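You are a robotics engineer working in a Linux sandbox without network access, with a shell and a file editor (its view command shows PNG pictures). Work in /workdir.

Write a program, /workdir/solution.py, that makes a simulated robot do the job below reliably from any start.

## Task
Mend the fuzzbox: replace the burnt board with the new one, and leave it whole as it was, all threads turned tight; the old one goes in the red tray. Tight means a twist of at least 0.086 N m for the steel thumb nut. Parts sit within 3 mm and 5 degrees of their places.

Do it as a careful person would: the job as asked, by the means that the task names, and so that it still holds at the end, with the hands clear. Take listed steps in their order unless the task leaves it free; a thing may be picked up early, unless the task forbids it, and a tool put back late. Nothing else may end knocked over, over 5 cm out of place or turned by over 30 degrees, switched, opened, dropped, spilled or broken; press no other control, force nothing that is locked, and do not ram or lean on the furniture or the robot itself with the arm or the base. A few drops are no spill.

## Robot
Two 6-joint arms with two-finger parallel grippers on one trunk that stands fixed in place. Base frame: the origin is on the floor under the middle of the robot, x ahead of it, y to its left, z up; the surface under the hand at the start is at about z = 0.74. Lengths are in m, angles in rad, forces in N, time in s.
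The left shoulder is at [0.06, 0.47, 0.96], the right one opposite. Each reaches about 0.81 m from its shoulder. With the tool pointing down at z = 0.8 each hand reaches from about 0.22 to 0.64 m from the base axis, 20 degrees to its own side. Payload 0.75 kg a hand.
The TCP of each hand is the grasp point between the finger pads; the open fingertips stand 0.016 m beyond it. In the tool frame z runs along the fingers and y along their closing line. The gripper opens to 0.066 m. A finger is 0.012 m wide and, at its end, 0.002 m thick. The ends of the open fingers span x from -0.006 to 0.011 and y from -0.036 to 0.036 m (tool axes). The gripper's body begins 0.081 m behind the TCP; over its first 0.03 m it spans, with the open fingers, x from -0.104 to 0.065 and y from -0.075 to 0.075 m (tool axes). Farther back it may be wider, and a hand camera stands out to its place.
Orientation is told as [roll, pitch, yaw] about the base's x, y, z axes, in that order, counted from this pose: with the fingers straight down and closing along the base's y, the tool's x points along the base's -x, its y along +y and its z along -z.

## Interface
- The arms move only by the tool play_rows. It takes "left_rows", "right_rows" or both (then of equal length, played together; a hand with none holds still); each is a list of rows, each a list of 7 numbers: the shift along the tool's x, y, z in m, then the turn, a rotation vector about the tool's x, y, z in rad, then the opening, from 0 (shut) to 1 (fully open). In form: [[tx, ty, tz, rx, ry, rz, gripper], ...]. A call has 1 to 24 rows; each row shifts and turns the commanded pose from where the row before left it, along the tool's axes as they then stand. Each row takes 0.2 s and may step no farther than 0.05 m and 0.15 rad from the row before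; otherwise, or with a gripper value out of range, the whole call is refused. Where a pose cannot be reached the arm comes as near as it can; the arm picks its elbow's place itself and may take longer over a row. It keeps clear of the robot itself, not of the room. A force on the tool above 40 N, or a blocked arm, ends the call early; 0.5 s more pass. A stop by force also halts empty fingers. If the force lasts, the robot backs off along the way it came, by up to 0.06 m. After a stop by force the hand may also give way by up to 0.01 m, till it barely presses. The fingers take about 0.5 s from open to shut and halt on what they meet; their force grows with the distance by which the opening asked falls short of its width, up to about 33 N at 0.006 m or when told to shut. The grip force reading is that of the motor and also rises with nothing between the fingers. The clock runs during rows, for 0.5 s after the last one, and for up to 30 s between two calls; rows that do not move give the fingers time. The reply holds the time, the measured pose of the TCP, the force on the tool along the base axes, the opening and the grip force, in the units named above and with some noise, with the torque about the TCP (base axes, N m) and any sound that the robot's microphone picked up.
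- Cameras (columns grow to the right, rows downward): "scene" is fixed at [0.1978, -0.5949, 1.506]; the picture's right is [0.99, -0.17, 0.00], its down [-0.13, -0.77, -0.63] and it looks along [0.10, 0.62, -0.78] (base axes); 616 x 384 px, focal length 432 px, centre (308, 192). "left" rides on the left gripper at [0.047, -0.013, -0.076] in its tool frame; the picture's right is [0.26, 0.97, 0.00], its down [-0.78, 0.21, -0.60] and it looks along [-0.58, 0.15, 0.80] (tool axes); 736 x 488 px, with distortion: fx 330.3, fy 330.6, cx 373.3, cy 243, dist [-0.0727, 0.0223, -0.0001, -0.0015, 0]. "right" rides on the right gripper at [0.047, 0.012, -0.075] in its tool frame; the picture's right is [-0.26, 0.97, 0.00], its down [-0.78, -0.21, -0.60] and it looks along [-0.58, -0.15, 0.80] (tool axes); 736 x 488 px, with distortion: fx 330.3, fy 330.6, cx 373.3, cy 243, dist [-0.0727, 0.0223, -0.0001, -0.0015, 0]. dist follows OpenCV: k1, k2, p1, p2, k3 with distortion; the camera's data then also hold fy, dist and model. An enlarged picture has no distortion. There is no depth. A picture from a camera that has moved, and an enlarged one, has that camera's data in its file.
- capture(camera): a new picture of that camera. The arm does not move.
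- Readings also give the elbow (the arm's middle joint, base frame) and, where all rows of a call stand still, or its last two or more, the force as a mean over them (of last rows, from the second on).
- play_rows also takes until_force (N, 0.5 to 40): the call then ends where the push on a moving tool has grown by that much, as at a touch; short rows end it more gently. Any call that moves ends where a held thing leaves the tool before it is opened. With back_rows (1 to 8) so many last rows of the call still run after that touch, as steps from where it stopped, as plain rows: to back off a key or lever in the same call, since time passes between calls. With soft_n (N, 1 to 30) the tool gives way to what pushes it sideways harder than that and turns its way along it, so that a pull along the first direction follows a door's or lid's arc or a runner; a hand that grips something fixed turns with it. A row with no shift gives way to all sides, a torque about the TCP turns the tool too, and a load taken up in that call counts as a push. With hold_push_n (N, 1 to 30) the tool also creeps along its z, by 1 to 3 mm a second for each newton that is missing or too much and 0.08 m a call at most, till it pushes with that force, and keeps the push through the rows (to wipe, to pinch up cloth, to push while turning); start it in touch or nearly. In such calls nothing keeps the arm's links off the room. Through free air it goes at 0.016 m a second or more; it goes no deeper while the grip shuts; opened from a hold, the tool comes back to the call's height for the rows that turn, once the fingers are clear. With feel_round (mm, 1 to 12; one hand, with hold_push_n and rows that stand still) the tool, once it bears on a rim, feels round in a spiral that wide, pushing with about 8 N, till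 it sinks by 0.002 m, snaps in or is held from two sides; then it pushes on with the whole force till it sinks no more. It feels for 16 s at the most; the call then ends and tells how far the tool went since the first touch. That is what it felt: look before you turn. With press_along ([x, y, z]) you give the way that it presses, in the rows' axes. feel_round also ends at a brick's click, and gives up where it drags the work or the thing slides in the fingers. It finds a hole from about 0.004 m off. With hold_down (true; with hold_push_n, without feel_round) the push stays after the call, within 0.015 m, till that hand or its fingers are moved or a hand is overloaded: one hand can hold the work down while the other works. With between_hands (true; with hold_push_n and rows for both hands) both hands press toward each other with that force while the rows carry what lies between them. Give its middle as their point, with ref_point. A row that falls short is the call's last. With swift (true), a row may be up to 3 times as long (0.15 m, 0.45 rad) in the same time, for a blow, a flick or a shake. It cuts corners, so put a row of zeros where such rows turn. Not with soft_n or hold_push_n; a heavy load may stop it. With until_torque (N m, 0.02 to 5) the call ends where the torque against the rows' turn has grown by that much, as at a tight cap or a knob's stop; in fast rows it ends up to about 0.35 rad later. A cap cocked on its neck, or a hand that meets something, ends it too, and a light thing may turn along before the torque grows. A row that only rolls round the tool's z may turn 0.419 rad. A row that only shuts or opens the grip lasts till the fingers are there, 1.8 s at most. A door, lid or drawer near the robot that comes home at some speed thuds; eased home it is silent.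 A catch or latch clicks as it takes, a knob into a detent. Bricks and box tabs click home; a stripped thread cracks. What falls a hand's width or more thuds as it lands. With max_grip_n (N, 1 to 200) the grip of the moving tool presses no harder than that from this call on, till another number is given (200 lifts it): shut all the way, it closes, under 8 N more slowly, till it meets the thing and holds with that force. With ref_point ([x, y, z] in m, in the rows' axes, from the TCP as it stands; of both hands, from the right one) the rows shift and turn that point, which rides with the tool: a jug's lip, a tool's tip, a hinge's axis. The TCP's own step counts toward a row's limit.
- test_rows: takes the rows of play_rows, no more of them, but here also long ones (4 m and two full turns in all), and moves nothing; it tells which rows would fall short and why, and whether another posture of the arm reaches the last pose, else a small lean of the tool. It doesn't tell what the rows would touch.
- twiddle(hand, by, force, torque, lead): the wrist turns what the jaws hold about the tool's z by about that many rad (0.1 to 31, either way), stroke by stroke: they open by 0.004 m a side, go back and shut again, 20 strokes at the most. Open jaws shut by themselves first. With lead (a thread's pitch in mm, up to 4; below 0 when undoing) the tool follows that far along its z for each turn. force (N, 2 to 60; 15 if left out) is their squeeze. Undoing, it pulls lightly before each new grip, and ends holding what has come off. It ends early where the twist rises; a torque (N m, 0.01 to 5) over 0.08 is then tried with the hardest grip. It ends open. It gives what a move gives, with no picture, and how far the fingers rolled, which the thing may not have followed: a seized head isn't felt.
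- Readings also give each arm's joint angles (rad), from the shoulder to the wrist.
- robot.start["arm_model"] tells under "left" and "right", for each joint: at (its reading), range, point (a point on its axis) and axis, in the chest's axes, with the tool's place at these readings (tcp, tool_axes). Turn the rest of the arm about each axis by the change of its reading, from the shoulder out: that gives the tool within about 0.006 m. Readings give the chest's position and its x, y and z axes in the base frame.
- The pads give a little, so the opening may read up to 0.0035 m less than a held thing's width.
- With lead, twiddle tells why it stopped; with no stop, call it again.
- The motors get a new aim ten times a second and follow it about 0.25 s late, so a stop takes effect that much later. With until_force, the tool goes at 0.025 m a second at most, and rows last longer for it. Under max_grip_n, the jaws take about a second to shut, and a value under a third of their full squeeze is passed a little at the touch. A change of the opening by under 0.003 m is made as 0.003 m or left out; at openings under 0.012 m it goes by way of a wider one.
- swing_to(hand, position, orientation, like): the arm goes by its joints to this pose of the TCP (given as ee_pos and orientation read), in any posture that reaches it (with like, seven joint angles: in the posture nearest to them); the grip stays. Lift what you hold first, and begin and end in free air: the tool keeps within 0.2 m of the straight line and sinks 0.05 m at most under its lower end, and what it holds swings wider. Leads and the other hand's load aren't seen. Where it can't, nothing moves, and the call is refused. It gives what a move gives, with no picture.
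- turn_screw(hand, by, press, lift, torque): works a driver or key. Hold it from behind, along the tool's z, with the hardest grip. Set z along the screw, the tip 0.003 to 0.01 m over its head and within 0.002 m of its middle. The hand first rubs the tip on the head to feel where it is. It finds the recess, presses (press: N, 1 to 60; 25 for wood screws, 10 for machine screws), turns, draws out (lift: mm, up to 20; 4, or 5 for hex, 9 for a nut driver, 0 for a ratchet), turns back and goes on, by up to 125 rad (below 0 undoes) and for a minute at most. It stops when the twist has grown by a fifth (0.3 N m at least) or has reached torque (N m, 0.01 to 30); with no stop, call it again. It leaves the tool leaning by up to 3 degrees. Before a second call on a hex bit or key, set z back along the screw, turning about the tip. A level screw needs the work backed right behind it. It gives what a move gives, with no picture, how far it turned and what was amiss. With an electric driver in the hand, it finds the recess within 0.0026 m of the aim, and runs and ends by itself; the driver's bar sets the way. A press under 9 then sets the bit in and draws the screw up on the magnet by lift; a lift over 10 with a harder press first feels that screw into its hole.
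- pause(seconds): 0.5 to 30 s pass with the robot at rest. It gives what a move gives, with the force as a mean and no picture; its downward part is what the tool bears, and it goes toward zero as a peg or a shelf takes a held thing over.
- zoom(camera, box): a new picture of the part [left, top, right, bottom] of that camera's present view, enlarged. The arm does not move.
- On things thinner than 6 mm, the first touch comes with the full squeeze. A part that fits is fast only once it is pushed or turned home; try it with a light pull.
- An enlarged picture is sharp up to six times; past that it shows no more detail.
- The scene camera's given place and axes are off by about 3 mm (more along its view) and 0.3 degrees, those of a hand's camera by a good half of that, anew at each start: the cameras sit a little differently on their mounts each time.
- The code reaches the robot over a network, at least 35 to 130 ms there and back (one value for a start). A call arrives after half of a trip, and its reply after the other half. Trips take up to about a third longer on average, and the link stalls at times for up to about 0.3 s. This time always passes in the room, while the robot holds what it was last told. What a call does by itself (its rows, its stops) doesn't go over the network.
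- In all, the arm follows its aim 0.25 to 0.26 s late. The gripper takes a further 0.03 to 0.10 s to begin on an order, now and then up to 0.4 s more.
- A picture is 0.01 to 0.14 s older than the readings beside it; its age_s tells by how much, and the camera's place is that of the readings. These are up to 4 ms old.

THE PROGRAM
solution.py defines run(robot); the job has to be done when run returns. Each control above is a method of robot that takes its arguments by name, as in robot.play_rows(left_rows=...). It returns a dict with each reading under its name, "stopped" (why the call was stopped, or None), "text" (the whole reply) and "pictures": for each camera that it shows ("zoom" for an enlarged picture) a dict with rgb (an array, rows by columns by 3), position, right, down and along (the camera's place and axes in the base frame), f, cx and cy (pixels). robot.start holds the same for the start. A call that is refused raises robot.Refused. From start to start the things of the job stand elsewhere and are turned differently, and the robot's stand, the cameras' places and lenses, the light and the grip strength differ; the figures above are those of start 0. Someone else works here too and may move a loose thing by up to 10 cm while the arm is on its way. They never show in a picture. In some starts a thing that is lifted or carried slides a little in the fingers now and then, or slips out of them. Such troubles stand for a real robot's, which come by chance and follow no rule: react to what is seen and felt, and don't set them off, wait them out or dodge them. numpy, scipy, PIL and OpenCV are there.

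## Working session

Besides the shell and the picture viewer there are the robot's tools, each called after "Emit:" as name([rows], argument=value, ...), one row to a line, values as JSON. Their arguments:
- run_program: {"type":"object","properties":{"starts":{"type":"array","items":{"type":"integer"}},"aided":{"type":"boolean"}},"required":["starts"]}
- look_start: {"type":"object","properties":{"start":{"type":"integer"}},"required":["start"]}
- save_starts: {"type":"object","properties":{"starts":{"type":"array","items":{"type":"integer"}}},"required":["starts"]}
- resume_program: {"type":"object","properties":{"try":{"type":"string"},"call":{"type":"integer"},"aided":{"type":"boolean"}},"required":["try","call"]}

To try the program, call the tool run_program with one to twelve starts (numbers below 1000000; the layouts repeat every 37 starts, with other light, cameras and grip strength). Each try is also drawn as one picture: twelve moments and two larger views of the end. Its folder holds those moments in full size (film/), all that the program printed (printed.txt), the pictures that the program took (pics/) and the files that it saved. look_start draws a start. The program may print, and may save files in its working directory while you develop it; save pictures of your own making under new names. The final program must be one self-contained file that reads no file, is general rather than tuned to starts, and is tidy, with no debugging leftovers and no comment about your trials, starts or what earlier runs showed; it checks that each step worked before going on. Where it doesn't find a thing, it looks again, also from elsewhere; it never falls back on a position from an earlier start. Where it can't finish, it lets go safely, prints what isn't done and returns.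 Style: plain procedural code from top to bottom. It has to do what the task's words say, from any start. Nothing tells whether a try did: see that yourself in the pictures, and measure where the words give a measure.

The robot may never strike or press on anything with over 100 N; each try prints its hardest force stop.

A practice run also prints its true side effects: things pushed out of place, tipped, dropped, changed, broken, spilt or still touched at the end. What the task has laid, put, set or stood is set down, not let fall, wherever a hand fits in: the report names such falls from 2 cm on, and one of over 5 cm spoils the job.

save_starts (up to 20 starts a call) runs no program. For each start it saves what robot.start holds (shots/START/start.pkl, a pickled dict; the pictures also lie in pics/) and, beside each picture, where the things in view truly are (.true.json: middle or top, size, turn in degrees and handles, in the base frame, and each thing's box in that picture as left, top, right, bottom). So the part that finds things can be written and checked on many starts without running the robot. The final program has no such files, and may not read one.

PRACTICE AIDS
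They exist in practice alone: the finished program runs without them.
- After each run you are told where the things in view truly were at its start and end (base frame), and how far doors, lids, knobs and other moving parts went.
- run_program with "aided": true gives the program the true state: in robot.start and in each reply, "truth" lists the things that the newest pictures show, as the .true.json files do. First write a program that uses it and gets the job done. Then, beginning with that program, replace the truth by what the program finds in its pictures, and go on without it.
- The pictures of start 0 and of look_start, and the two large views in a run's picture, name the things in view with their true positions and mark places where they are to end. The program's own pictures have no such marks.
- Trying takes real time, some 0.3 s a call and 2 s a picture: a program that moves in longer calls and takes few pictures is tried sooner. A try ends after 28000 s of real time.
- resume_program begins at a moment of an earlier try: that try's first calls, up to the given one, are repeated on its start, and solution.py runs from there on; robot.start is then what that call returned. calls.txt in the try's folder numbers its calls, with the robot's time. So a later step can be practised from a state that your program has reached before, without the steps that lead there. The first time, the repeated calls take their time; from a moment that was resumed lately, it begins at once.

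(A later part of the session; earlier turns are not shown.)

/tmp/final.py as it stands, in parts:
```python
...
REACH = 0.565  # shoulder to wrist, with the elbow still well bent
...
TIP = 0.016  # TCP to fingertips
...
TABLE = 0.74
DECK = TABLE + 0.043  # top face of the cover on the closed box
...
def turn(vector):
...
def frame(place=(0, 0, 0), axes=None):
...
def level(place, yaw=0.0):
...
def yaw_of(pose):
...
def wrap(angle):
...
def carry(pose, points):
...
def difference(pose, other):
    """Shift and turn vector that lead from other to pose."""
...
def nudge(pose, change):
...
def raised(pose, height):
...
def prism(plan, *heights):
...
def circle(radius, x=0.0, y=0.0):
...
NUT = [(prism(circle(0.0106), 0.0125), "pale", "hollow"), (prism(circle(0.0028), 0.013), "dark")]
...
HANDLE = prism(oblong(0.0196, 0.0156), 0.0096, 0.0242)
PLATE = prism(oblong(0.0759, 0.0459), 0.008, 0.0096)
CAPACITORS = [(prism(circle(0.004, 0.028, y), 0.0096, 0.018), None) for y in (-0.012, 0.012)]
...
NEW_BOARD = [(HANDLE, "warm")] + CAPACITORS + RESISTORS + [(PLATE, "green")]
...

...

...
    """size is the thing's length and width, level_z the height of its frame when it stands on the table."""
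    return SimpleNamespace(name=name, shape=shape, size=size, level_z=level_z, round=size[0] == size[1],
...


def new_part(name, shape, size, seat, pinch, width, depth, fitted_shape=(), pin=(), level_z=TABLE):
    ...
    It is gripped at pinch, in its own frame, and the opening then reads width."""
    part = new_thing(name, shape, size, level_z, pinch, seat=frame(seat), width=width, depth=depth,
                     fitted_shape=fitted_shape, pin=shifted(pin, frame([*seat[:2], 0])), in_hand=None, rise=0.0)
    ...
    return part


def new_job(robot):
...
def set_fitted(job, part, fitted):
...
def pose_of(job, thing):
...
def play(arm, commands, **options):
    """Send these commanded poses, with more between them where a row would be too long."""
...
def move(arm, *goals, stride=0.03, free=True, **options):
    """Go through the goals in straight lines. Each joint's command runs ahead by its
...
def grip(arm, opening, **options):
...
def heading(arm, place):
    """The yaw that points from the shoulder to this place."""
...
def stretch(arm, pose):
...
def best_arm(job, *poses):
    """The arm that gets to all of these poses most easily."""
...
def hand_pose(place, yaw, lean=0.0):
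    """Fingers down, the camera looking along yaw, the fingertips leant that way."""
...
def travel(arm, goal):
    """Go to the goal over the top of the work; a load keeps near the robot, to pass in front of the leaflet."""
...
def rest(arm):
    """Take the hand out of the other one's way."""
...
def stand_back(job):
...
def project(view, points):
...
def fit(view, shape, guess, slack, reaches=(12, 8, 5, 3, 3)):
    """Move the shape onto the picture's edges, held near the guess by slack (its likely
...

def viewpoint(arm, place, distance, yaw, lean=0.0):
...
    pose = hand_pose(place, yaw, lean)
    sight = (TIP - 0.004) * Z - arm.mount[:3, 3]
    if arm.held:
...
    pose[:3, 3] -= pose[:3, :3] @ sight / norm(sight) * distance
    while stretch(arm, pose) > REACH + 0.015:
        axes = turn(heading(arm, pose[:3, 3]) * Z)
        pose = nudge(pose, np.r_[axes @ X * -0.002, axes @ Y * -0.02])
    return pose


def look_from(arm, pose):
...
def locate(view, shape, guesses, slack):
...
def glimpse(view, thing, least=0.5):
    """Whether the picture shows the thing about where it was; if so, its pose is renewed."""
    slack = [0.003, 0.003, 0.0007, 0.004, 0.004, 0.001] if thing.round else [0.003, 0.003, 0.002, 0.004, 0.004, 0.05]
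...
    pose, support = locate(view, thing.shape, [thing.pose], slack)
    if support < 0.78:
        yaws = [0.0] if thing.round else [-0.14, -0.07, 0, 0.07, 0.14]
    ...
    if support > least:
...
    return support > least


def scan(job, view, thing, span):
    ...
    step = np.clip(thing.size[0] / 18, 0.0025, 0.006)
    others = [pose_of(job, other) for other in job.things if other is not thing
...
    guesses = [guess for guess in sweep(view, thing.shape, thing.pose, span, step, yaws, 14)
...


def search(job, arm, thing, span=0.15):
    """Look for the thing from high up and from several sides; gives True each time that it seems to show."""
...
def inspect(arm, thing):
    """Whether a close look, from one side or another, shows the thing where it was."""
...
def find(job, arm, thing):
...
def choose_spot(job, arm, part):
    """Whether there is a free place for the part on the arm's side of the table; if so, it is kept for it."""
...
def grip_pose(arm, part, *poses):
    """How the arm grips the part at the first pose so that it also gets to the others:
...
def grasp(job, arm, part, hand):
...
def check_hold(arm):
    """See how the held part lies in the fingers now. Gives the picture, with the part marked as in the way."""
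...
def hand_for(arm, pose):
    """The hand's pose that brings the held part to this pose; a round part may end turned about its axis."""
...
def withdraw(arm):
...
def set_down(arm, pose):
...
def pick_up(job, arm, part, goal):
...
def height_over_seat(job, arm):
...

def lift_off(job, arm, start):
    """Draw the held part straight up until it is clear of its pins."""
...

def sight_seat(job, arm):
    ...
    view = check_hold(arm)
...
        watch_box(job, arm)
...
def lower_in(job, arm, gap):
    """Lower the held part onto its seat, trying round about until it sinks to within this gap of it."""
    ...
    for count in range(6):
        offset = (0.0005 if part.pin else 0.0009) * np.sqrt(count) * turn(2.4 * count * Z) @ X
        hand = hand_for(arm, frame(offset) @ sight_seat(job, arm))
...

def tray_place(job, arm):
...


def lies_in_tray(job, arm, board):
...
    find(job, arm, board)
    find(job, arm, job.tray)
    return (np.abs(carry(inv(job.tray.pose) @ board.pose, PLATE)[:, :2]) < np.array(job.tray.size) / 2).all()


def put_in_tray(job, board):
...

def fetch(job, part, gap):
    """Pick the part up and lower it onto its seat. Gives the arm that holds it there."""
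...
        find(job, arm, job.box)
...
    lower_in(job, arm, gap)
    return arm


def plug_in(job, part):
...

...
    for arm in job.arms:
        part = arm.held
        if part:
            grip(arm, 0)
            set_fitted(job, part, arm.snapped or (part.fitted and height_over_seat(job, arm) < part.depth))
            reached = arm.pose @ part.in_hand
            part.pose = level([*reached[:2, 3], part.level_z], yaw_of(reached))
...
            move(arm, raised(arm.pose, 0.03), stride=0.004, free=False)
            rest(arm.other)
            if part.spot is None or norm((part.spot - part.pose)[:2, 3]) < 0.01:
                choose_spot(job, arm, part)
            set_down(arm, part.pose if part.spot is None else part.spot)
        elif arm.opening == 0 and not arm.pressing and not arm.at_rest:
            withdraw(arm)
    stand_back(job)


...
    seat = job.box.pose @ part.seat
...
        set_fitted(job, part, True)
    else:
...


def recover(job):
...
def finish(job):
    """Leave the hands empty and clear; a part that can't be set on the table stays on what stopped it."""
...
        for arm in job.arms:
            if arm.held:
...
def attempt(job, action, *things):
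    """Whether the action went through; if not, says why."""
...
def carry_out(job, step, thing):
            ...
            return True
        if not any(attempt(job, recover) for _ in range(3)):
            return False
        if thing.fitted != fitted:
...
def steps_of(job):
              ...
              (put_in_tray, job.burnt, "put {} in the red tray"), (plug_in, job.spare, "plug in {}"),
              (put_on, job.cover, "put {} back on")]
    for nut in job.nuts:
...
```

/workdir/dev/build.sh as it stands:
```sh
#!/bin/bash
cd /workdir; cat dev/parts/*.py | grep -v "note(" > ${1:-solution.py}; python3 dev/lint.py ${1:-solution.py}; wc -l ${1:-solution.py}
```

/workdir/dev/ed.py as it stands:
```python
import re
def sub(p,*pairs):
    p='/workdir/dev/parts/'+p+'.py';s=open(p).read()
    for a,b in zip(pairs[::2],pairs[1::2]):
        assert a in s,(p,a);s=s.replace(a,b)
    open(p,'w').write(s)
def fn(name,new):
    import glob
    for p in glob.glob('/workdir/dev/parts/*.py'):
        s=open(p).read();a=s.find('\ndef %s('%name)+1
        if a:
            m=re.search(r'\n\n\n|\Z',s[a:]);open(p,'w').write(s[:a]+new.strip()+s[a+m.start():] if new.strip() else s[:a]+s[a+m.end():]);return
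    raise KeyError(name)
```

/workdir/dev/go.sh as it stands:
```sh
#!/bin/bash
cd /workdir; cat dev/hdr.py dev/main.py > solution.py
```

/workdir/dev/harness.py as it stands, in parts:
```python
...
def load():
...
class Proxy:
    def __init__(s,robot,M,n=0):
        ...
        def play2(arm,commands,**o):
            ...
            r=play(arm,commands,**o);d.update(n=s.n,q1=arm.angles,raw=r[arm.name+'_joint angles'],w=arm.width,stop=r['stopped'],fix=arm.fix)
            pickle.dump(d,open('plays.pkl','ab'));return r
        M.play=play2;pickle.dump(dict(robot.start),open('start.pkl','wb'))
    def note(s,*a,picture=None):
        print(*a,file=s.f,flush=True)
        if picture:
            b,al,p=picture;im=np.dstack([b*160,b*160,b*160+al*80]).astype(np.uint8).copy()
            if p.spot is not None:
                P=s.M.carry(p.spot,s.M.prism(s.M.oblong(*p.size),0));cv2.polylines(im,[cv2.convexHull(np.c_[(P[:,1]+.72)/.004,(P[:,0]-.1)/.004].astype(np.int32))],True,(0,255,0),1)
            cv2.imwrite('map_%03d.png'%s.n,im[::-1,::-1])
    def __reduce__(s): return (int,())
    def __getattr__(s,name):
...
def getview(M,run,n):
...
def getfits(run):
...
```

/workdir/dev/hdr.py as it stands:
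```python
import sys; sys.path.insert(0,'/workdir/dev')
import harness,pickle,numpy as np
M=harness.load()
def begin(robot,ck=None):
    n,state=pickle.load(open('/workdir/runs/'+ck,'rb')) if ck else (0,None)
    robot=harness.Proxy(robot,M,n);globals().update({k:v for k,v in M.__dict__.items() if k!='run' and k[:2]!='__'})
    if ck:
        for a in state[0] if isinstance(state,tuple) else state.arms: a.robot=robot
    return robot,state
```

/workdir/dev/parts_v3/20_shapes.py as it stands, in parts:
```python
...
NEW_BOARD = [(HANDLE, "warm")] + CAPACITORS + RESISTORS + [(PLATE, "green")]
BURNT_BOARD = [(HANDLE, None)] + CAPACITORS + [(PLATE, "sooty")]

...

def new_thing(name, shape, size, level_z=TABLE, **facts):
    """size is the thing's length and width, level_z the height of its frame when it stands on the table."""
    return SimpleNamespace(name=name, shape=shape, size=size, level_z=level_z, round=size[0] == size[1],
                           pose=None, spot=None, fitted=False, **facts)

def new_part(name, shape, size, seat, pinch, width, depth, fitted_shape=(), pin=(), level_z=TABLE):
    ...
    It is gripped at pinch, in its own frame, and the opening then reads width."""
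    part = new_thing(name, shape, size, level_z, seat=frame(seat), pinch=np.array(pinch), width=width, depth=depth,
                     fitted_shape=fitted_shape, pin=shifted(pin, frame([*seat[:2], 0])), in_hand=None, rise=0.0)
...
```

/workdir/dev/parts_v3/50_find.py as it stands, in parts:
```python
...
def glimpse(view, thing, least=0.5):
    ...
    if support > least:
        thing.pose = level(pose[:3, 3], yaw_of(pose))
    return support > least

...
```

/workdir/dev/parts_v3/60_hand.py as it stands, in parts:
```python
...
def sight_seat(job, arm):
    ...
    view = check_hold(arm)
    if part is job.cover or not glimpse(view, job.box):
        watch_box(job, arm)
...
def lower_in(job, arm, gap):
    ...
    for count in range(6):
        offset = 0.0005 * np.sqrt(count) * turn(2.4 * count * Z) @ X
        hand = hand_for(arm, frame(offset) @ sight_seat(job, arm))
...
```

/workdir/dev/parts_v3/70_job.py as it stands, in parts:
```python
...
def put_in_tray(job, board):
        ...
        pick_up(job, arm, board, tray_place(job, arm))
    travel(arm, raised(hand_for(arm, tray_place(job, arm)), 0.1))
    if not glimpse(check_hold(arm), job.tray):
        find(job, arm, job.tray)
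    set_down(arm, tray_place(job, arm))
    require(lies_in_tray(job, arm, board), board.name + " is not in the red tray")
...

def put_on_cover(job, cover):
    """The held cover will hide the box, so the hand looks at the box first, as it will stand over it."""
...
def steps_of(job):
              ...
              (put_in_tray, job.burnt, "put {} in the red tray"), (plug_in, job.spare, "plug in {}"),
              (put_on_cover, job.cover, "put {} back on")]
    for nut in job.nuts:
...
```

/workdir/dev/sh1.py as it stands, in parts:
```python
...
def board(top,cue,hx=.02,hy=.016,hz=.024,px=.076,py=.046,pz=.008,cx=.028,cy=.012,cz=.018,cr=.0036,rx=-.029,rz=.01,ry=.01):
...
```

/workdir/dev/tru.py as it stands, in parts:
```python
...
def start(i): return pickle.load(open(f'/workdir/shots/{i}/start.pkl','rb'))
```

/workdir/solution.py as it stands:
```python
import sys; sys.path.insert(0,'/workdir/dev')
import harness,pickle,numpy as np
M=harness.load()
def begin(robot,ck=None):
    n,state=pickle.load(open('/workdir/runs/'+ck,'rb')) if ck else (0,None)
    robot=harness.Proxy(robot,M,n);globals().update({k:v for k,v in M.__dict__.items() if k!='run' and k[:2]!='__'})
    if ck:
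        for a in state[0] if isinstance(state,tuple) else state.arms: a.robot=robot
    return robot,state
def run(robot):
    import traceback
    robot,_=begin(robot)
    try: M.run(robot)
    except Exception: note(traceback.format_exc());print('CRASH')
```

View /tmp/a.png

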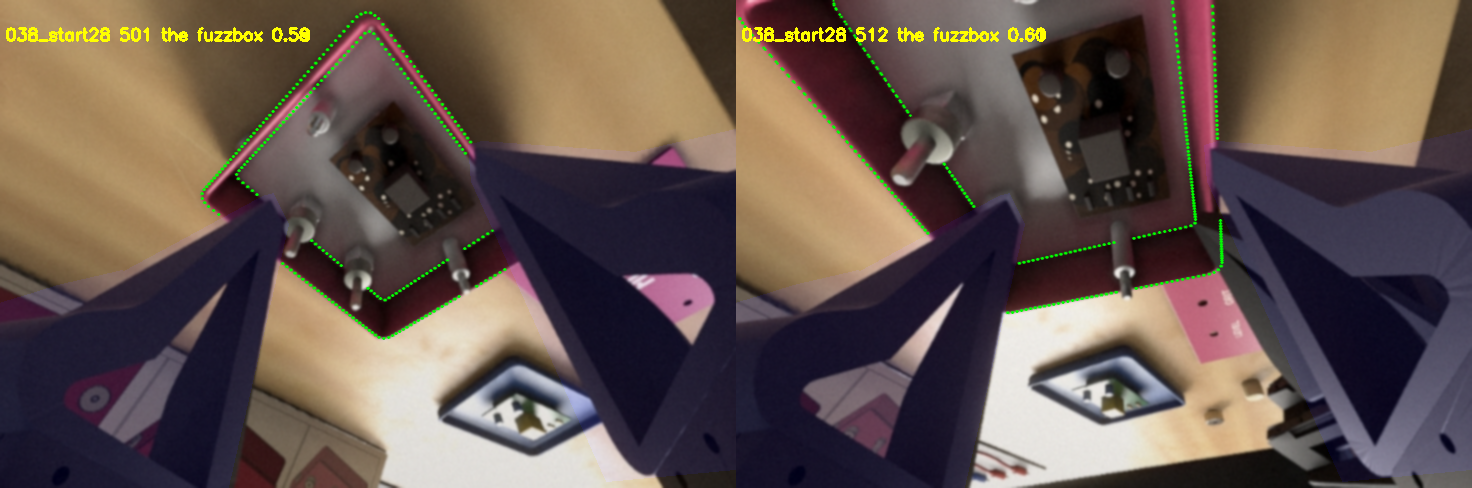

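```bash
cd /workdir/dev; cp -r parts parts_v3; cat > /tmp/e.py <<'E'
from ed import *
sub('20_shapes',
'''BURNT_BOARD = [(HANDLE, None)] + CAPACITORS + [(PLATE, "sooty")]''',
'''BURNT_BOARD = [(HANDLE, None)] + CAPACITORS + [(PLATE, "black")]
BURNT_BOARD_ON_RED = BURNT_BOARD[:-1] + [(PLATE, "sooty")]''',
'''def new_thing(name, shape, size, level_z=TABLE, **facts):''','''def new_thing(name, shape, size, level_z=TABLE, pinch=(0, 0, 0), **facts):''',
'''                           pose=None, spot=None, fitted=False, **facts)''','''                           pinch=np.array(pinch), pose=None, spot=None, fitted=False, dropped_by=None, **facts)''',
'''new_thing(name, shape, size, level_z, seat=frame(seat), pinch=np.array(pinch), width=width, depth=depth,''',
'''new_thing(name, shape, size, level_z, pinch, seat=frame(seat), width=width, depth=depth,''')
fn('viewpoint','''
def viewpoint(arm, place, distance, yaw, lean=0.0):
    """A pose that shows the place just beyond the fingertips, or beside what they hold, swung round it into reach."""
    pose = hand_pose(place, yaw, lean)
    sight = (TIP - 0.004) * Z - arm.mount[:3, 3]
    if arm.held:
        sight, distance = np.array([-0.1, 0.7 * arm.side, 0.7]), distance + 0.1
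    pose[:3, 3] -= pose[:3, :3] @ sight / norm(sight) * distance
    while stretch(arm, pose) > REACH + 0.015:
        axes = turn(heading(arm, pose[:3, 3]) * Z)
        pose = nudge(pose, np.r_[axes @ X * -0.002, axes @ Y * -0.02])
    return pose
''')
sub('50_find','''    pose, support = locate(view, thing.shape, [thing.pose], slack)
''','''    if thing.dropped_by and not thing.round:
        slack = [0.01] * 3 + [0.08] * 3
    pose, support = locate(view, thing.shape, [thing.pose], slack)
''','''        thing.pose = level(pose[:3, 3], yaw_of(pose))
    return support > least''','''        thing.pose = level(carry(pose, thing.pinch), yaw_of(pose)) @ frame(-thing.pinch)
    return support > least''',
'''    others = [pose_of(job, other) for other in job.things
              if other is not thing and not (thing is job.box and other.fitted)]''',
'''    others = [pose_of(job, other) for other in job.things if other is not thing
              and not (thing is job.box and other.fitted) and (other.round or not thing.dropped_by)]''')
sub('60_hand','''    if part is job.cover or not glimpse(view, job.box):''','''    if not part.pin or not glimpse(view, job.box):''',
'''offset = 0.0005 * np.sqrt(count)''','''offset = (0.0005 if part.pin else 0.0009) * np.sqrt(count)''')
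fn('put_on_cover','')
fn('fetch','''
def fetch(job, part, gap):
    """Pick the part up and lower it onto its seat. Gives the arm that holds it there."""
    arm = best_arm(job, part.pose, job.box.pose @ part.seat)
    if not part.pin:  # a large part will hide the box, so the hand looks first, from where it will stand
        find(job, arm, job.box)
        glimpse(look_from(arm, raised(grip_pose(arm, part, job.box.pose @ part.seat, part.pose), 0.06)), job.box)
    pick_up(job, arm, part, job.box.pose @ part.seat)
    lower_in(job, arm, gap)
    return arm
''')
fn('lies_in_tray','''
def lies_in_tray(job, arm, board):
    board.shape = BURNT_BOARD_ON_RED if norm((board.pose - job.tray.pose)[:2, 3]) < 0.06 else BURNT_BOARD
    find(job, arm, board)
    find(job, arm, job.tray)
    return (np.abs(carry(inv(job.tray.pose) @ board.pose, PLATE)[:, :2]) < np.array(job.tray.size) / 2).all()
''')
sub('70_job','''    travel(arm, raised(hand_for(arm, tray_place(job, arm)), 0.1))
    if not glimpse(check_hold(arm), job.tray):
        find(job, arm, job.tray)
''','''    find(job, arm, job.tray)
    board.shape = BURNT_BOARD_ON_RED
''','(put_on_cover, job.cover,','(put_on, job.cover,')
fn('tray_place','''
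def tray_place(job, arm):
    """Where the burnt board goes in the red tray: square to its walls, the way round that suits the arm."""
    place, square = job.tray.pose[:3, 3], yaw_of(job.tray.pose)
    handy = heading(arm, place) + (0 if arm.side > 0 else np.pi)
    return level(place + 0.004 * Z, handy + wrap(4 * (square - handy)) / 4)
''')
fn('recover','''
def empty_hands(job):
    """Set down what the hands hold, note where anything fell that they have lost, and bring them to rest."""
    for arm in job.arms:
        part = arm.held
        if part:
            grip(arm, 0)
            set_fitted(job, part, arm.snapped or (part.fitted and height_over_seat(job, arm) < part.depth))
            reached = arm.pose @ part.in_hand
            part.pose = level([*reached[:2, 3], part.level_z], yaw_of(reached))
            over_box = norm((part.pose - job.box.pose)[:2, 3]) < 0.1
            part.dropped_by = arm if over_box and not part.fitted and arm.width < 0.004 else None
        if part and not part.fitted and arm.width >= 0.004:
            move(arm, raised(arm.pose, 0.03), stride=0.004, free=False)
            rest(arm.other)
            if part.spot is None or norm((part.spot - part.pose)[:2, 3]) < 0.01:
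                choose_spot(job, arm, part)
            set_down(arm, part.pose if part.spot is None else part.spot)
        elif arm.opening == 0 and not arm.pressing and not arm.at_rest:
            withdraw(arm)
    stand_back(job)


def retrieve(job, arm, part):
    """Take a part that has fallen on the box from there to the table; a nut that is back on its stud stays."""
    seat = job.box.pose @ part.seat
    part.pose[2, 3] = min(seat[2, 3], DECK)
    found = inspect(arm, part) or any(inspect(arm, part) for _ in search(job, arm, part, 0.1))
    on_pin = found and part.round and norm((part.pose - seat)[:2, 3]) < 0.007
    if not found:
        part.pose[2, 3] = part.level_z
    elif on_pin and part.shape is NUT:
        set_fitted(job, part, True)
    else:
        part.pose = raised(seat, part.depth / 2) if on_pin else part.pose
        grasp(job, arm, part, grip_pose(arm, part, part.pose))
    part.dropped_by = None


def recover(job):
    """After something went wrong, get every part either onto its seat or onto the table."""
    empty_hands(job)
    for part in job.things:
        if part.dropped_by:
            retrieve(job, part.dropped_by, part)
            empty_hands(job)
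''')
sub('70_job','''    if not any(attempt(job, recover) for _ in range(3)):
        for arm in job.arms:''','''    if not any(attempt(job, empty_hands) for _ in range(3)):
        for arm in job.arms:''')
E
PYTHONPATH=. python3 /tmp/e.py && ./build.sh /tmp/final.py; cat > /tmp/t.py <<'E'
import sys;sys.path.insert(0,'/workdir/dev')
from harness import *
M=load()
# burnt board in the case, and on wood, with the "black" cue
for r in sorted(glob.glob('/workdir/runs/038*')):
    run=os.path.basename(r)
    F=[f for f in getfits(run) if f[2]=='the fuzzbox' and f[1]=='glimpse' and len(f[3])==len(M.CASE)]
    f=F[0];v=getview(M,run,f[0]);g=f[5]@M.frame((0,-.02,-.036))
    p,s=M.fit(v,M.BURNT_BOARD,g,[0.01]*3+[.08]*3);print(run,f[0],'%.2f'%s,(M.difference(p,g)*1e3).round(1))
for f in [f for f in getfits('038_start24') if f[2]=='the burnt board' and f[1]=='glimpse'][:4:2]:
    print(M.fit(getview(M,'038_start24',f[0]),M.BURNT_BOARD,f[5],[0.003,0.003,0.002,0.004,0.004,0.05])[1])
# side view geometry
class R: start=pickle.load(open('/workdir/runs/038_start24/start.pkl','rb'))
job=M.new_job(R);arm=job.arms[1];arm.held=job.burnt;v=getview(M,'038_start24',524)
for xy in [(0.287,-0.153),(0.544,-0.244),(0.36,-0.341),(0.41,-0.28),(0.3,-0.42)]:
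  for aside,lean,d in [(0,-.25,.098),(.9,.05,.098),(0,-.3,.22),(.9,-.1,.22),(-.7,-.3,.22)]:
    pl=np.r_[xy,.74];P=M.viewpoint(arm,pl,d,M.heading(arm,pl)+aside*arm.side,lean);v['pose']=P@arm.mount
    u=M.project(v,M.prism(M.circle(.085,*xy),.76));print(xy,aside,P[:3,3].round(3),'wrist',M.carry(P,-.2*M.Z).round(2),u.min(0).round(),u.max(0).round())
E
python3 /tmp/t.py
```

```text
unused ['run']
long []
1311 /tmp/final.py
038_start14 513 0.74 [-0.  -0.  -0.5  2.2  3.5  1.9]
038_start15 506 0.87 [-1.2 -2.5  2.7 52.9 25.7 13.9]
038_start16 436 0.65 [-0.5 -0.8  0.5 -0.8 -2.7  3.7]
038_start17 489 0.81 [-0.1  0.   0.5  3.   1.5  3.5]
038_start20 502 0.52 [ 0.1 -0.1  0.3 -4.4  5.3 -1.4]
038_start21 433 0.52 [ 0.  -0.  -0.2  0.9  5.8  1.8]
038_start23 495 0.73 [ 0.1 -0.   0.1 -2.4  2.7  0.6]
038_start24 498 0.86 [-1.3 -2.2  3.  55.8 28.9 16.1]
038_start25 491 0.65 [ 0.  -0.3  0.6 -1.9  1.   1. ]
038_start27 428 0.02 [ 4.6 -1.2  0.1  0.6  2.5 -0.6]
038_start28 501 0.38 [  0.5   1.   -0.8  -6.4   7.2 -14.9]
038_start29 493 0.75 [-0.3 -0.8  1.1  5.6  7.2  1.6]
0.6858846563364773
0.6007632734546443
(0.287, -0.153) 0 [ 0.183 -0.06   0.88 ] wrist [ 0.21 -0.02  1.07] [41. 34.] [302. 298.]
(0.287, -0.153) 0.9 [ 0.253 -0.015  0.878] wrist [ 0.24 -0.02  1.08] [22. 46.] [308. 283.]
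(0.287, -0.153) 0 [0.125 0.007 0.965] wrist [0.16 0.06 1.16] [54. 72.] [235. 260.]
(0.287, -0.153) 0.9 [0.261 0.056 0.967] wrist [0.27 0.03 1.16] [-26.  77.] [214. 271.]
(0.287, -0.153) -0.7 [ 0.06  -0.135  0.965] wrist [ 0.06 -0.08  1.16] [54. 72.] [235. 260.]
(0.544, -0.244) 0 [ 0.486 -0.121  0.88 ] wrist [ 0.51 -0.12  1.08] [ 7. 22.] [299. 290.]
(0.544, -0.244) 0.9 [ 0.564 -0.12   0.878] wrist [ 0.52 -0.14  1.07] [-44.  56.] [301. 302.]
(0.544, -0.244) 0 [ 0.452 -0.055  0.965] wrist [ 0.45 -0.09  1.16] [-102.   10.] [189. 235.]
(0.544, -0.244) 0.9 [ 0.586 -0.076  0.967] wrist [ 0.51 -0.15  1.13] [-331.   85.] [142. 339.]
(0.544, -0.244) -0.7 [ 0.355 -0.117  0.965] wrist [ 0.38 -0.06  1.16] [54. 72.] [235. 260.]
(0.36, -0.341) 0 [ 0.319 -0.207  0.88 ] wrist [ 0.36 -0.19  1.07] [41. 34.] [302. 298.]
(0.36, -0.341) 0.9 [ 0.402 -0.206  0.878] wrist [ 0.39 -0.2   1.08] [22. 46.] [307. 283.]
(0.36, -0.341) 0 [ 0.304 -0.12   0.965] wrist [ 0.36 -0.1   1.16] [54. 72.] [235. 260.]
(0.36, -0.341) 0.9 [ 0.458 -0.138  0.967] wrist [ 0.48 -0.15  1.17] [46. 77.] [240. 256.]
(0.36, -0.341) -0.7 [ 0.175 -0.208  0.965] wrist [ 0.2  -0.16  1.16] [54. 72.] [235. 260.]
(0.41, -0.28) 0 [ 0.357 -0.15   0.88 ] wrist [ 0.4  -0.13  1.07] [41. 33.] [302. 297.]
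(0.41, -0.28) 0.9 [ 0.44  -0.141  0.878] wrist [ 0.43 -0.14  1.08] [22. 46.] [308. 283.]
(0.41, -0.28) 0 [ 0.334 -0.065  0.965] wrist [ 0.39 -0.04  1.16] [54. 72.] [234. 260.]
(0.41, -0.28) 0.9 [ 0.476 -0.081  0.967] wrist [ 0.47 -0.11  1.16] [-36.  78.] [211. 273.]
(0.41, -0.28) -0.7 [ 0.213 -0.164  0.965] wrist [ 0.24 -0.11  1.16] [54. 72.] [235. 260.]
(0.3, -0.42) 0 [ 0.287 -0.281  0.88 ] wrist [ 0.33 -0.27  1.07] [41. 34.] [302. 298.]
(0.3, -0.42) 0.9 [ 0.369 -0.296  0.878] wrist [ 0.36 -0.29  1.08] [22. 46.] [307. 283.]
(0.3, -0.42) 0 [ 0.289 -0.192  0.965] wrist [ 0.35 -0.18  1.16] [54. 72.] [235. 260.]
(0.3, -0.42) 0.9 [ 0.437 -0.241  0.967] wrist [ 0.45 -0.25  1.17] [46. 77.] [240. 256.]
(0.3, -0.42) -0.7 [ 0.145 -0.253  0.965] wrist [ 0.18 -0.21  1.16] [54. 72.] [235. 260.]
```

```bash
cd /workdir/dev; cat > /tmp/e.py <<'E'
from ed import *
sub('50_find','''    pose = hand_pose(place, yaw, lean)
    sight = (TIP - 0.004) * Z - arm.mount[:3, 3]
    if arm.held:
        sight, distance = np.array([-0.1, 0.7 * arm.side, 0.7]), distance + 0.1
''','''    sight = (TIP - 0.004) * Z - arm.mount[:3, 3]
    if arm.held:
        sight, distance, yaw = np.array([-0.1, 0.7 * arm.side, 0.7]), distance + 0.1, (yaw - heading(arm, place)) / 3
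    pose = hand_pose(place, yaw, lean)
''')
E
PYTHONPATH=. python3 /tmp/e.py; cd ../runs; python3 - <<'E'
import glob,re,numpy as np
np.set_printoptions(suppress=True,precision=2,linewidth=200)
W=[];A={};cnt={};nw=[]
for f in sorted(glob.glob('03[78]*/log.txt')):
    k=0
    for l in open(f):
        if l.startswith('====='): st=int(l.split()[1])
        if re.match(r'\d+ \S+ wind_back',l): k+=1
        m=re.match(r'   wind \[(.*?)\]',l)
        if m: W.append(np.array(m[1].split(),float)[:3]);nw.append(k);k=0
        m=re.match(r'aim the (?:left |right )?(.*?) \[(.*?)\]',l)
        if m and 'start28' not in f: A.setdefault(m[1],[]).append(np.array(m[2].split(),float)[:2]);cnt[m[1],f,st]=cnt.get((m[1],f,st),0)+1
W=np.array(W);print('wind',len(W),np.percentile(np.hypot(W[:,0],W[:,1]),[50,90,99,100]),np.percentile(W[:,2],[0,1,50,99,100]),np.bincount(nw))
for k,v in A.items(): print(k,np.percentile(np.linalg.norm(v,axis=1),[50,90,100]),np.bincount([c for (n,_,_),c in cnt.items() if n==k]))
E
```

```text
wind 457 [0.7  1.01 1.24 1.33] [-1.9  -1.74  0.1   1.64  2.  ] [100   0   0   0   4  40 115  97  57  23  10   7   4]
new board [0.91 1.67 1.9 ] [ 0 12  1]
cover [1.22 1.92 2.15] [ 0 11  2]
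nut [0.82 1.97 2.5 ] [ 0 20  4  2]
knob [0.92 2.03 2.62] [ 0 20  6]
```

```bash
cd /workdir/dev; cat > /tmp/t.py <<'E'
import sys;sys.path.insert(0,'/workdir/dev')
from harness import *
import matplotlib;matplotlib.use('Agg');import matplotlib.pyplot as plt
E
python3 /tmp/t.py 2>&1 | tail -1; cat > fr.py <<'E'
import sys;sys.path.insert(0,'/workdir/dev')
from harness import *
M=load()
def plays(run):
    f=open('/workdir/runs/'+run+'/plays.pkl','rb');L=[]
    while True:
        try:L.append(pickle.load(f))
        except EOFError:return L
E
cat > /tmp/t.py <<'E'
import sys;sys.path.insert(0,'/workdir/dev')
from fr import *
run='038_start17'
for p in plays(run):
    if p['want'] is not None and p['who'][0]=='move' and (p['who'][1]=='lower_in' or p['who'][2]=='lower_in') and p['held'] in('the left nut','the left knob','the right nut'):
        c=p['want']+p['lead']+p['sag'];f=lambda v:' '.join('%5.1f'%x for x in v[:5]*1e3)
        print(p['n'],p['hand'][0],'mv',f(p['q1']-p['q0']),'| cmd-q',f(c-p['q1']),'| lead',f(p['lead']),'| err',f(p['q1']-p['want']))
E
python3 /tmp/t.py
```

```text
ModuleNotFoundError: No module named 'matplotlib'
617 l mv   0.3 -105.8 239.1   4.6 -147.1 | cmd-q  -5.5  -6.3  -7.5   3.6  -4.1 | lead  -4.5  13.0   7.0   1.9  -3.0 | err   1.2   5.4 -12.3   1.3   4.8
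618 l mv  -0.6   6.1  14.1  -1.2 -20.0 | cmd-q  -5.5  -5.4  -6.5   1.0  -5.1 | lead  -4.5  13.0   7.0  -1.2  -3.0 | err   0.7   1.8  -7.1   0.1   3.4
619 l mv  -0.6   7.1   3.5   0.9 -11.9 | cmd-q  -5.3  -7.1  -1.5  -0.1  -6.2 | lead  -4.5  13.0   7.0  -1.4  -3.0 | err   0.1   2.5  -8.6   1.0   2.8
620 l mv  -0.0  -0.2  18.0  -0.3 -17.5 | cmd-q  -5.4  -2.9 -11.5  -0.8   1.0 | lead  -4.5  13.0   7.0  -2.0  -3.0 | err   0.1  -2.9   5.7   0.6  -5.8
621 l mv   0.4   3.4   2.4  -1.9  -9.8 | cmd-q  -5.8  13.7  -6.3   0.8 -15.4 | lead  -4.5  13.0   7.0  -2.0  -3.0 | err   0.5 -18.1  -2.4  -1.3  13.5
623 l mv  -0.5 -22.5  -3.1  -0.1  29.3 | cmd-q  -0.3 -27.3 -34.1   1.7   8.7 | lead   0.0 -13.0  -7.0   0.1   3.0 | err  -0.5  -3.1  11.4  -0.2  -4.6
627 l mv   0.6 -126.7 294.6   0.5 -173.7 | cmd-q  -2.4   1.7 -19.3   4.0   2.5 | lead  -1.0  13.0   7.0   1.9  -3.0 | err   0.1  -5.5   8.0  -0.9  -2.0
628 l mv  -0.2  21.8  -4.2   1.6  -9.9 | cmd-q  -2.4  -7.5 -10.4   2.8  -5.2 | lead  -1.2  13.0   7.0   2.0  -3.0 | err  -0.1   6.4  -5.0   0.8   6.7
629 l mv  -0.2   7.1   0.6  -0.5  -6.3 | cmd-q  -1.9 -11.3  -3.6   1.0 -13.6 | lead  -0.9  13.0   7.0   0.1  -3.0 | err  -0.3   7.1  -9.3   0.3  11.8
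630 l mv   0.5   0.3  15.3  -0.5 -28.8 | cmd-q  -1.5 -14.1 -10.6   0.7   0.4 | lead  -0.1   8.6   7.0  -0.6  -3.0 | err   0.2   2.0   2.4  -0.2  -8.1
631 l mv  -0.3  -3.2  10.3   0.1 -19.6 | cmd-q  -1.9  11.2 -11.8   1.2  -5.1 | lead  -0.6  13.0   7.0  -0.1  -3.0 | err  -0.1 -19.9   2.4  -0.1   1.5
633 l mv   0.2 -21.4 -12.0  -0.3  35.3 | cmd-q  -1.5 -33.2 -25.5   1.6   0.8 | lead   0.0 -13.0  -7.0   0.1   3.0 | err   0.2  -1.6   2.1  -0.4   1.5
637 l mv   8.8 -104.2 242.3   0.6 -163.7 | cmd-q  -0.5  -5.6  -7.8  -0.9  -1.9 | lead   4.5  13.0   7.0   0.3  -3.0 | err   4.6   0.9 -12.0   1.3  -0.2
638 l mv  -6.4   5.2  23.2  -4.6 -22.3 | cmd-q  -5.4  -1.4 -16.3   0.8   2.0 | lead  -4.5  13.0   7.0  -2.0  -3.0 | err  -1.9  -3.7   2.5  -3.3  -4.0
639 l mv  -0.2   7.9   4.3   4.7 -12.4 | cmd-q   0.4  -1.1 -16.9   1.8   5.0 | lead   0.1  13.0   7.0   2.0  -3.0 | err  -2.0  -2.2   1.9   1.4  -5.0
640 l mv   3.0   8.7   5.4  -3.4   2.5 | cmd-q   2.7  -3.3 -19.6   1.1  -4.0 | lead   4.5  13.0   7.0  -1.4  -3.0 | err   1.0   1.1   3.6  -2.0   6.5
641 l mv   0.7  13.8   4.4   2.4 -25.6 | cmd-q  -0.8   1.1 -15.4   3.1 -10.8 | lead   2.1  13.0   7.0   2.0  -3.0 | err   1.6  -3.8  -2.3   0.4  10.0
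776 r mv  -6.6 -40.4 131.4  -4.5 -103.7 | cmd-q  -6.9  -2.7  -8.9   0.2   4.0 | lead  -4.5  13.0   7.0  -1.8  -3.0 | err   0.3  -0.8  -0.6  -1.7  -6.4
777 r mv   0.0  12.3   8.4  -1.4 -18.4 | cmd-q  -7.1  -1.0 -10.7   6.3   5.9 | lead  -4.5  13.0   7.0   2.0  -3.0 | err   0.4  -2.0   1.6  -3.1  -5.1
778 r mv  -5.7  13.3   2.9  10.6  -9.1 | cmd-q  -1.6  -4.7 -10.9  -2.8   5.4 | lead  -4.5  13.0   7.0   2.0  -3.0 | err  -5.3   2.6   1.0   7.5  -2.0
779 r mv   2.7   7.3  -0.7  -7.6   1.6 | cmd-q   7.4  -6.3  -8.1  -3.0  -4.9 | lead   4.5  13.0   7.0  -2.0  -3.0 | err  -2.6   2.9  -2.3  -0.1   9.3
780 r mv   1.7   3.2   0.9  -2.7 -19.5 | cmd-q   7.0  13.5  -0.5   0.1 -21.8 | lead   4.5  13.0   7.0  -1.7  -3.0 | err  -0.9 -18.3  -8.8  -2.8  21.5
782 r mv  -0.4 -21.2 -18.0  -2.0  43.2 | cmd-q   1.9 -35.7 -15.6   1.0  -1.1 | lead   0.0 -13.0  -7.0   0.0   3.0 | err  -0.4   4.9  -7.7  -2.0   6.9
786 r mv   0.6 -47.8 137.5   2.2 -105.5 | cmd-q   2.8  -3.6  -9.1   0.9   4.2 | lead   1.0  13.0   7.0   2.0  -3.0 | err  -1.1  -1.9  -1.5   1.1  -3.8
787 r mv  -0.0  14.2   7.5   0.2 -16.5 | cmd-q   6.1  -3.3  -9.6  -2.6   2.8 | lead   3.7  13.0   7.0  -0.7  -3.0 | err  -1.1  -1.2  -0.2   1.3  -0.6
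788 r mv   2.6  10.3   2.8  -6.2  -9.5 | cmd-q   4.8  -4.3  -8.8   1.7   0.4 | lead   4.5  13.0   7.0  -2.0  -3.0 | err   1.5   0.4  -0.9  -4.9   2.1
789 r mv  -0.2   8.6   7.1   2.2 -17.2 | cmd-q   0.4  -6.1 -12.9   6.0   6.9 | lead   0.7  13.0   7.0   2.0  -3.0 | err   1.3   2.0   3.6  -2.8  -5.4
790 r mv   0.1  16.3   1.6   0.3 -17.7 | cmd-q  -3.7   1.1  -9.0   7.1  -4.5 | lead  -2.6  13.0   7.0   2.0  -3.0 | err   1.5  -6.2  -2.1  -2.5   8.7
936 r mv  11.9 -127.2 293.1  -6.4 -176.2 | cmd-q   4.5  -8.4  -8.2   0.6   1.4 | lead   4.5  13.0   7.0  -2.0  -3.0 | err   3.4   0.7   7.8  -3.1  -4.5
937 r mv  -0.1  15.6  -0.4   2.2  -7.8 | cmd-q  -5.5 -14.8  -2.6   3.9  -7.1 | lead  -3.9  13.0   7.0   2.0  -3.0 | err   3.3   6.7  -1.7  -0.9   6.3
938 r mv  -2.0   1.0   1.8   3.7 -18.9 | cmd-q  -5.8 -13.9   1.6   0.7  -2.8 | lead  -4.5  11.9   7.0   2.0  -3.0 | err   1.3   1.4  -5.0   2.8  -1.2
939 r mv  -1.4   5.7   1.8  -6.1  -5.5 | cmd-q  -5.0 -14.1   6.0   1.3  -5.7 | lead  -4.5  13.0   7.0  -2.0  -3.0 | err  -0.1   1.9  -6.9  -3.2   2.3
940 r mv  -0.2  15.2  29.0   2.3 -47.6 | cmd-q  -4.6  -5.1  -5.7   4.6   1.9 | lead  -4.3  13.0   7.0   2.0  -3.0 | err  -0.3  -8.0   8.3  -0.9  -6.4
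```

```bash
cd /workdir/dev; python3 - <<'E'
s=open('harness.py').read()
s=s.replace("""            pickle.dump(d,open('plays.pkl','ab'));return r
""","""            pickle.dump(d,open('plays.pkl','ab'))
            key=(s.step,'/'.join(d['who'][1:] if d['who'][1]=='travel' else d['who'][1:2]))
            if key in s.drops and arm.held:
                s.drops.remove(key);arm.opening=arm.width+0.005;play(arm,[arm.command]);arm.opening=0;play(arm,[arm.command])
                raise RuntimeError('INJECTED drop of %s at %s'%(arm.held.name,key))
            return r
        try: s.drops=eval(open('/workdir/dev/drops.txt').read()).get(int(os.getcwd().split('start')[-1]),[])
        except Exception: s.drops=[]
        s.step=0
""").replace("""        print(*a,file=s.f,flush=True)
""","""        print(*a,file=s.f,flush=True)
        if isinstance(a[0],str) and a[0]=='=====': s.step=a[1]
""")
open('harness.py','w').write(s)
L,P,O,D='lift_off','pick_up','travel/lower_in','travel/set_down'
plan={30:[(2,L),(6,L),(9,P),(15,O)],31:[(4,L),(7,L),(10,P),(16,P)],33:[(3,L),(5,L),(10,O),(13,P)],34:[(6,L),(8,D),(11,O)],35:[(2,D),(7,L),(9,O),(13,O)],36:[(4,D),(5,L),(6,D),(16,O)]}
open('drops.txt','w').write(repr(plan))
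E
./build.sh /tmp/final.py; ./go.sh
```

```text
unused ['run']
long []
1311 /tmp/final.py
```

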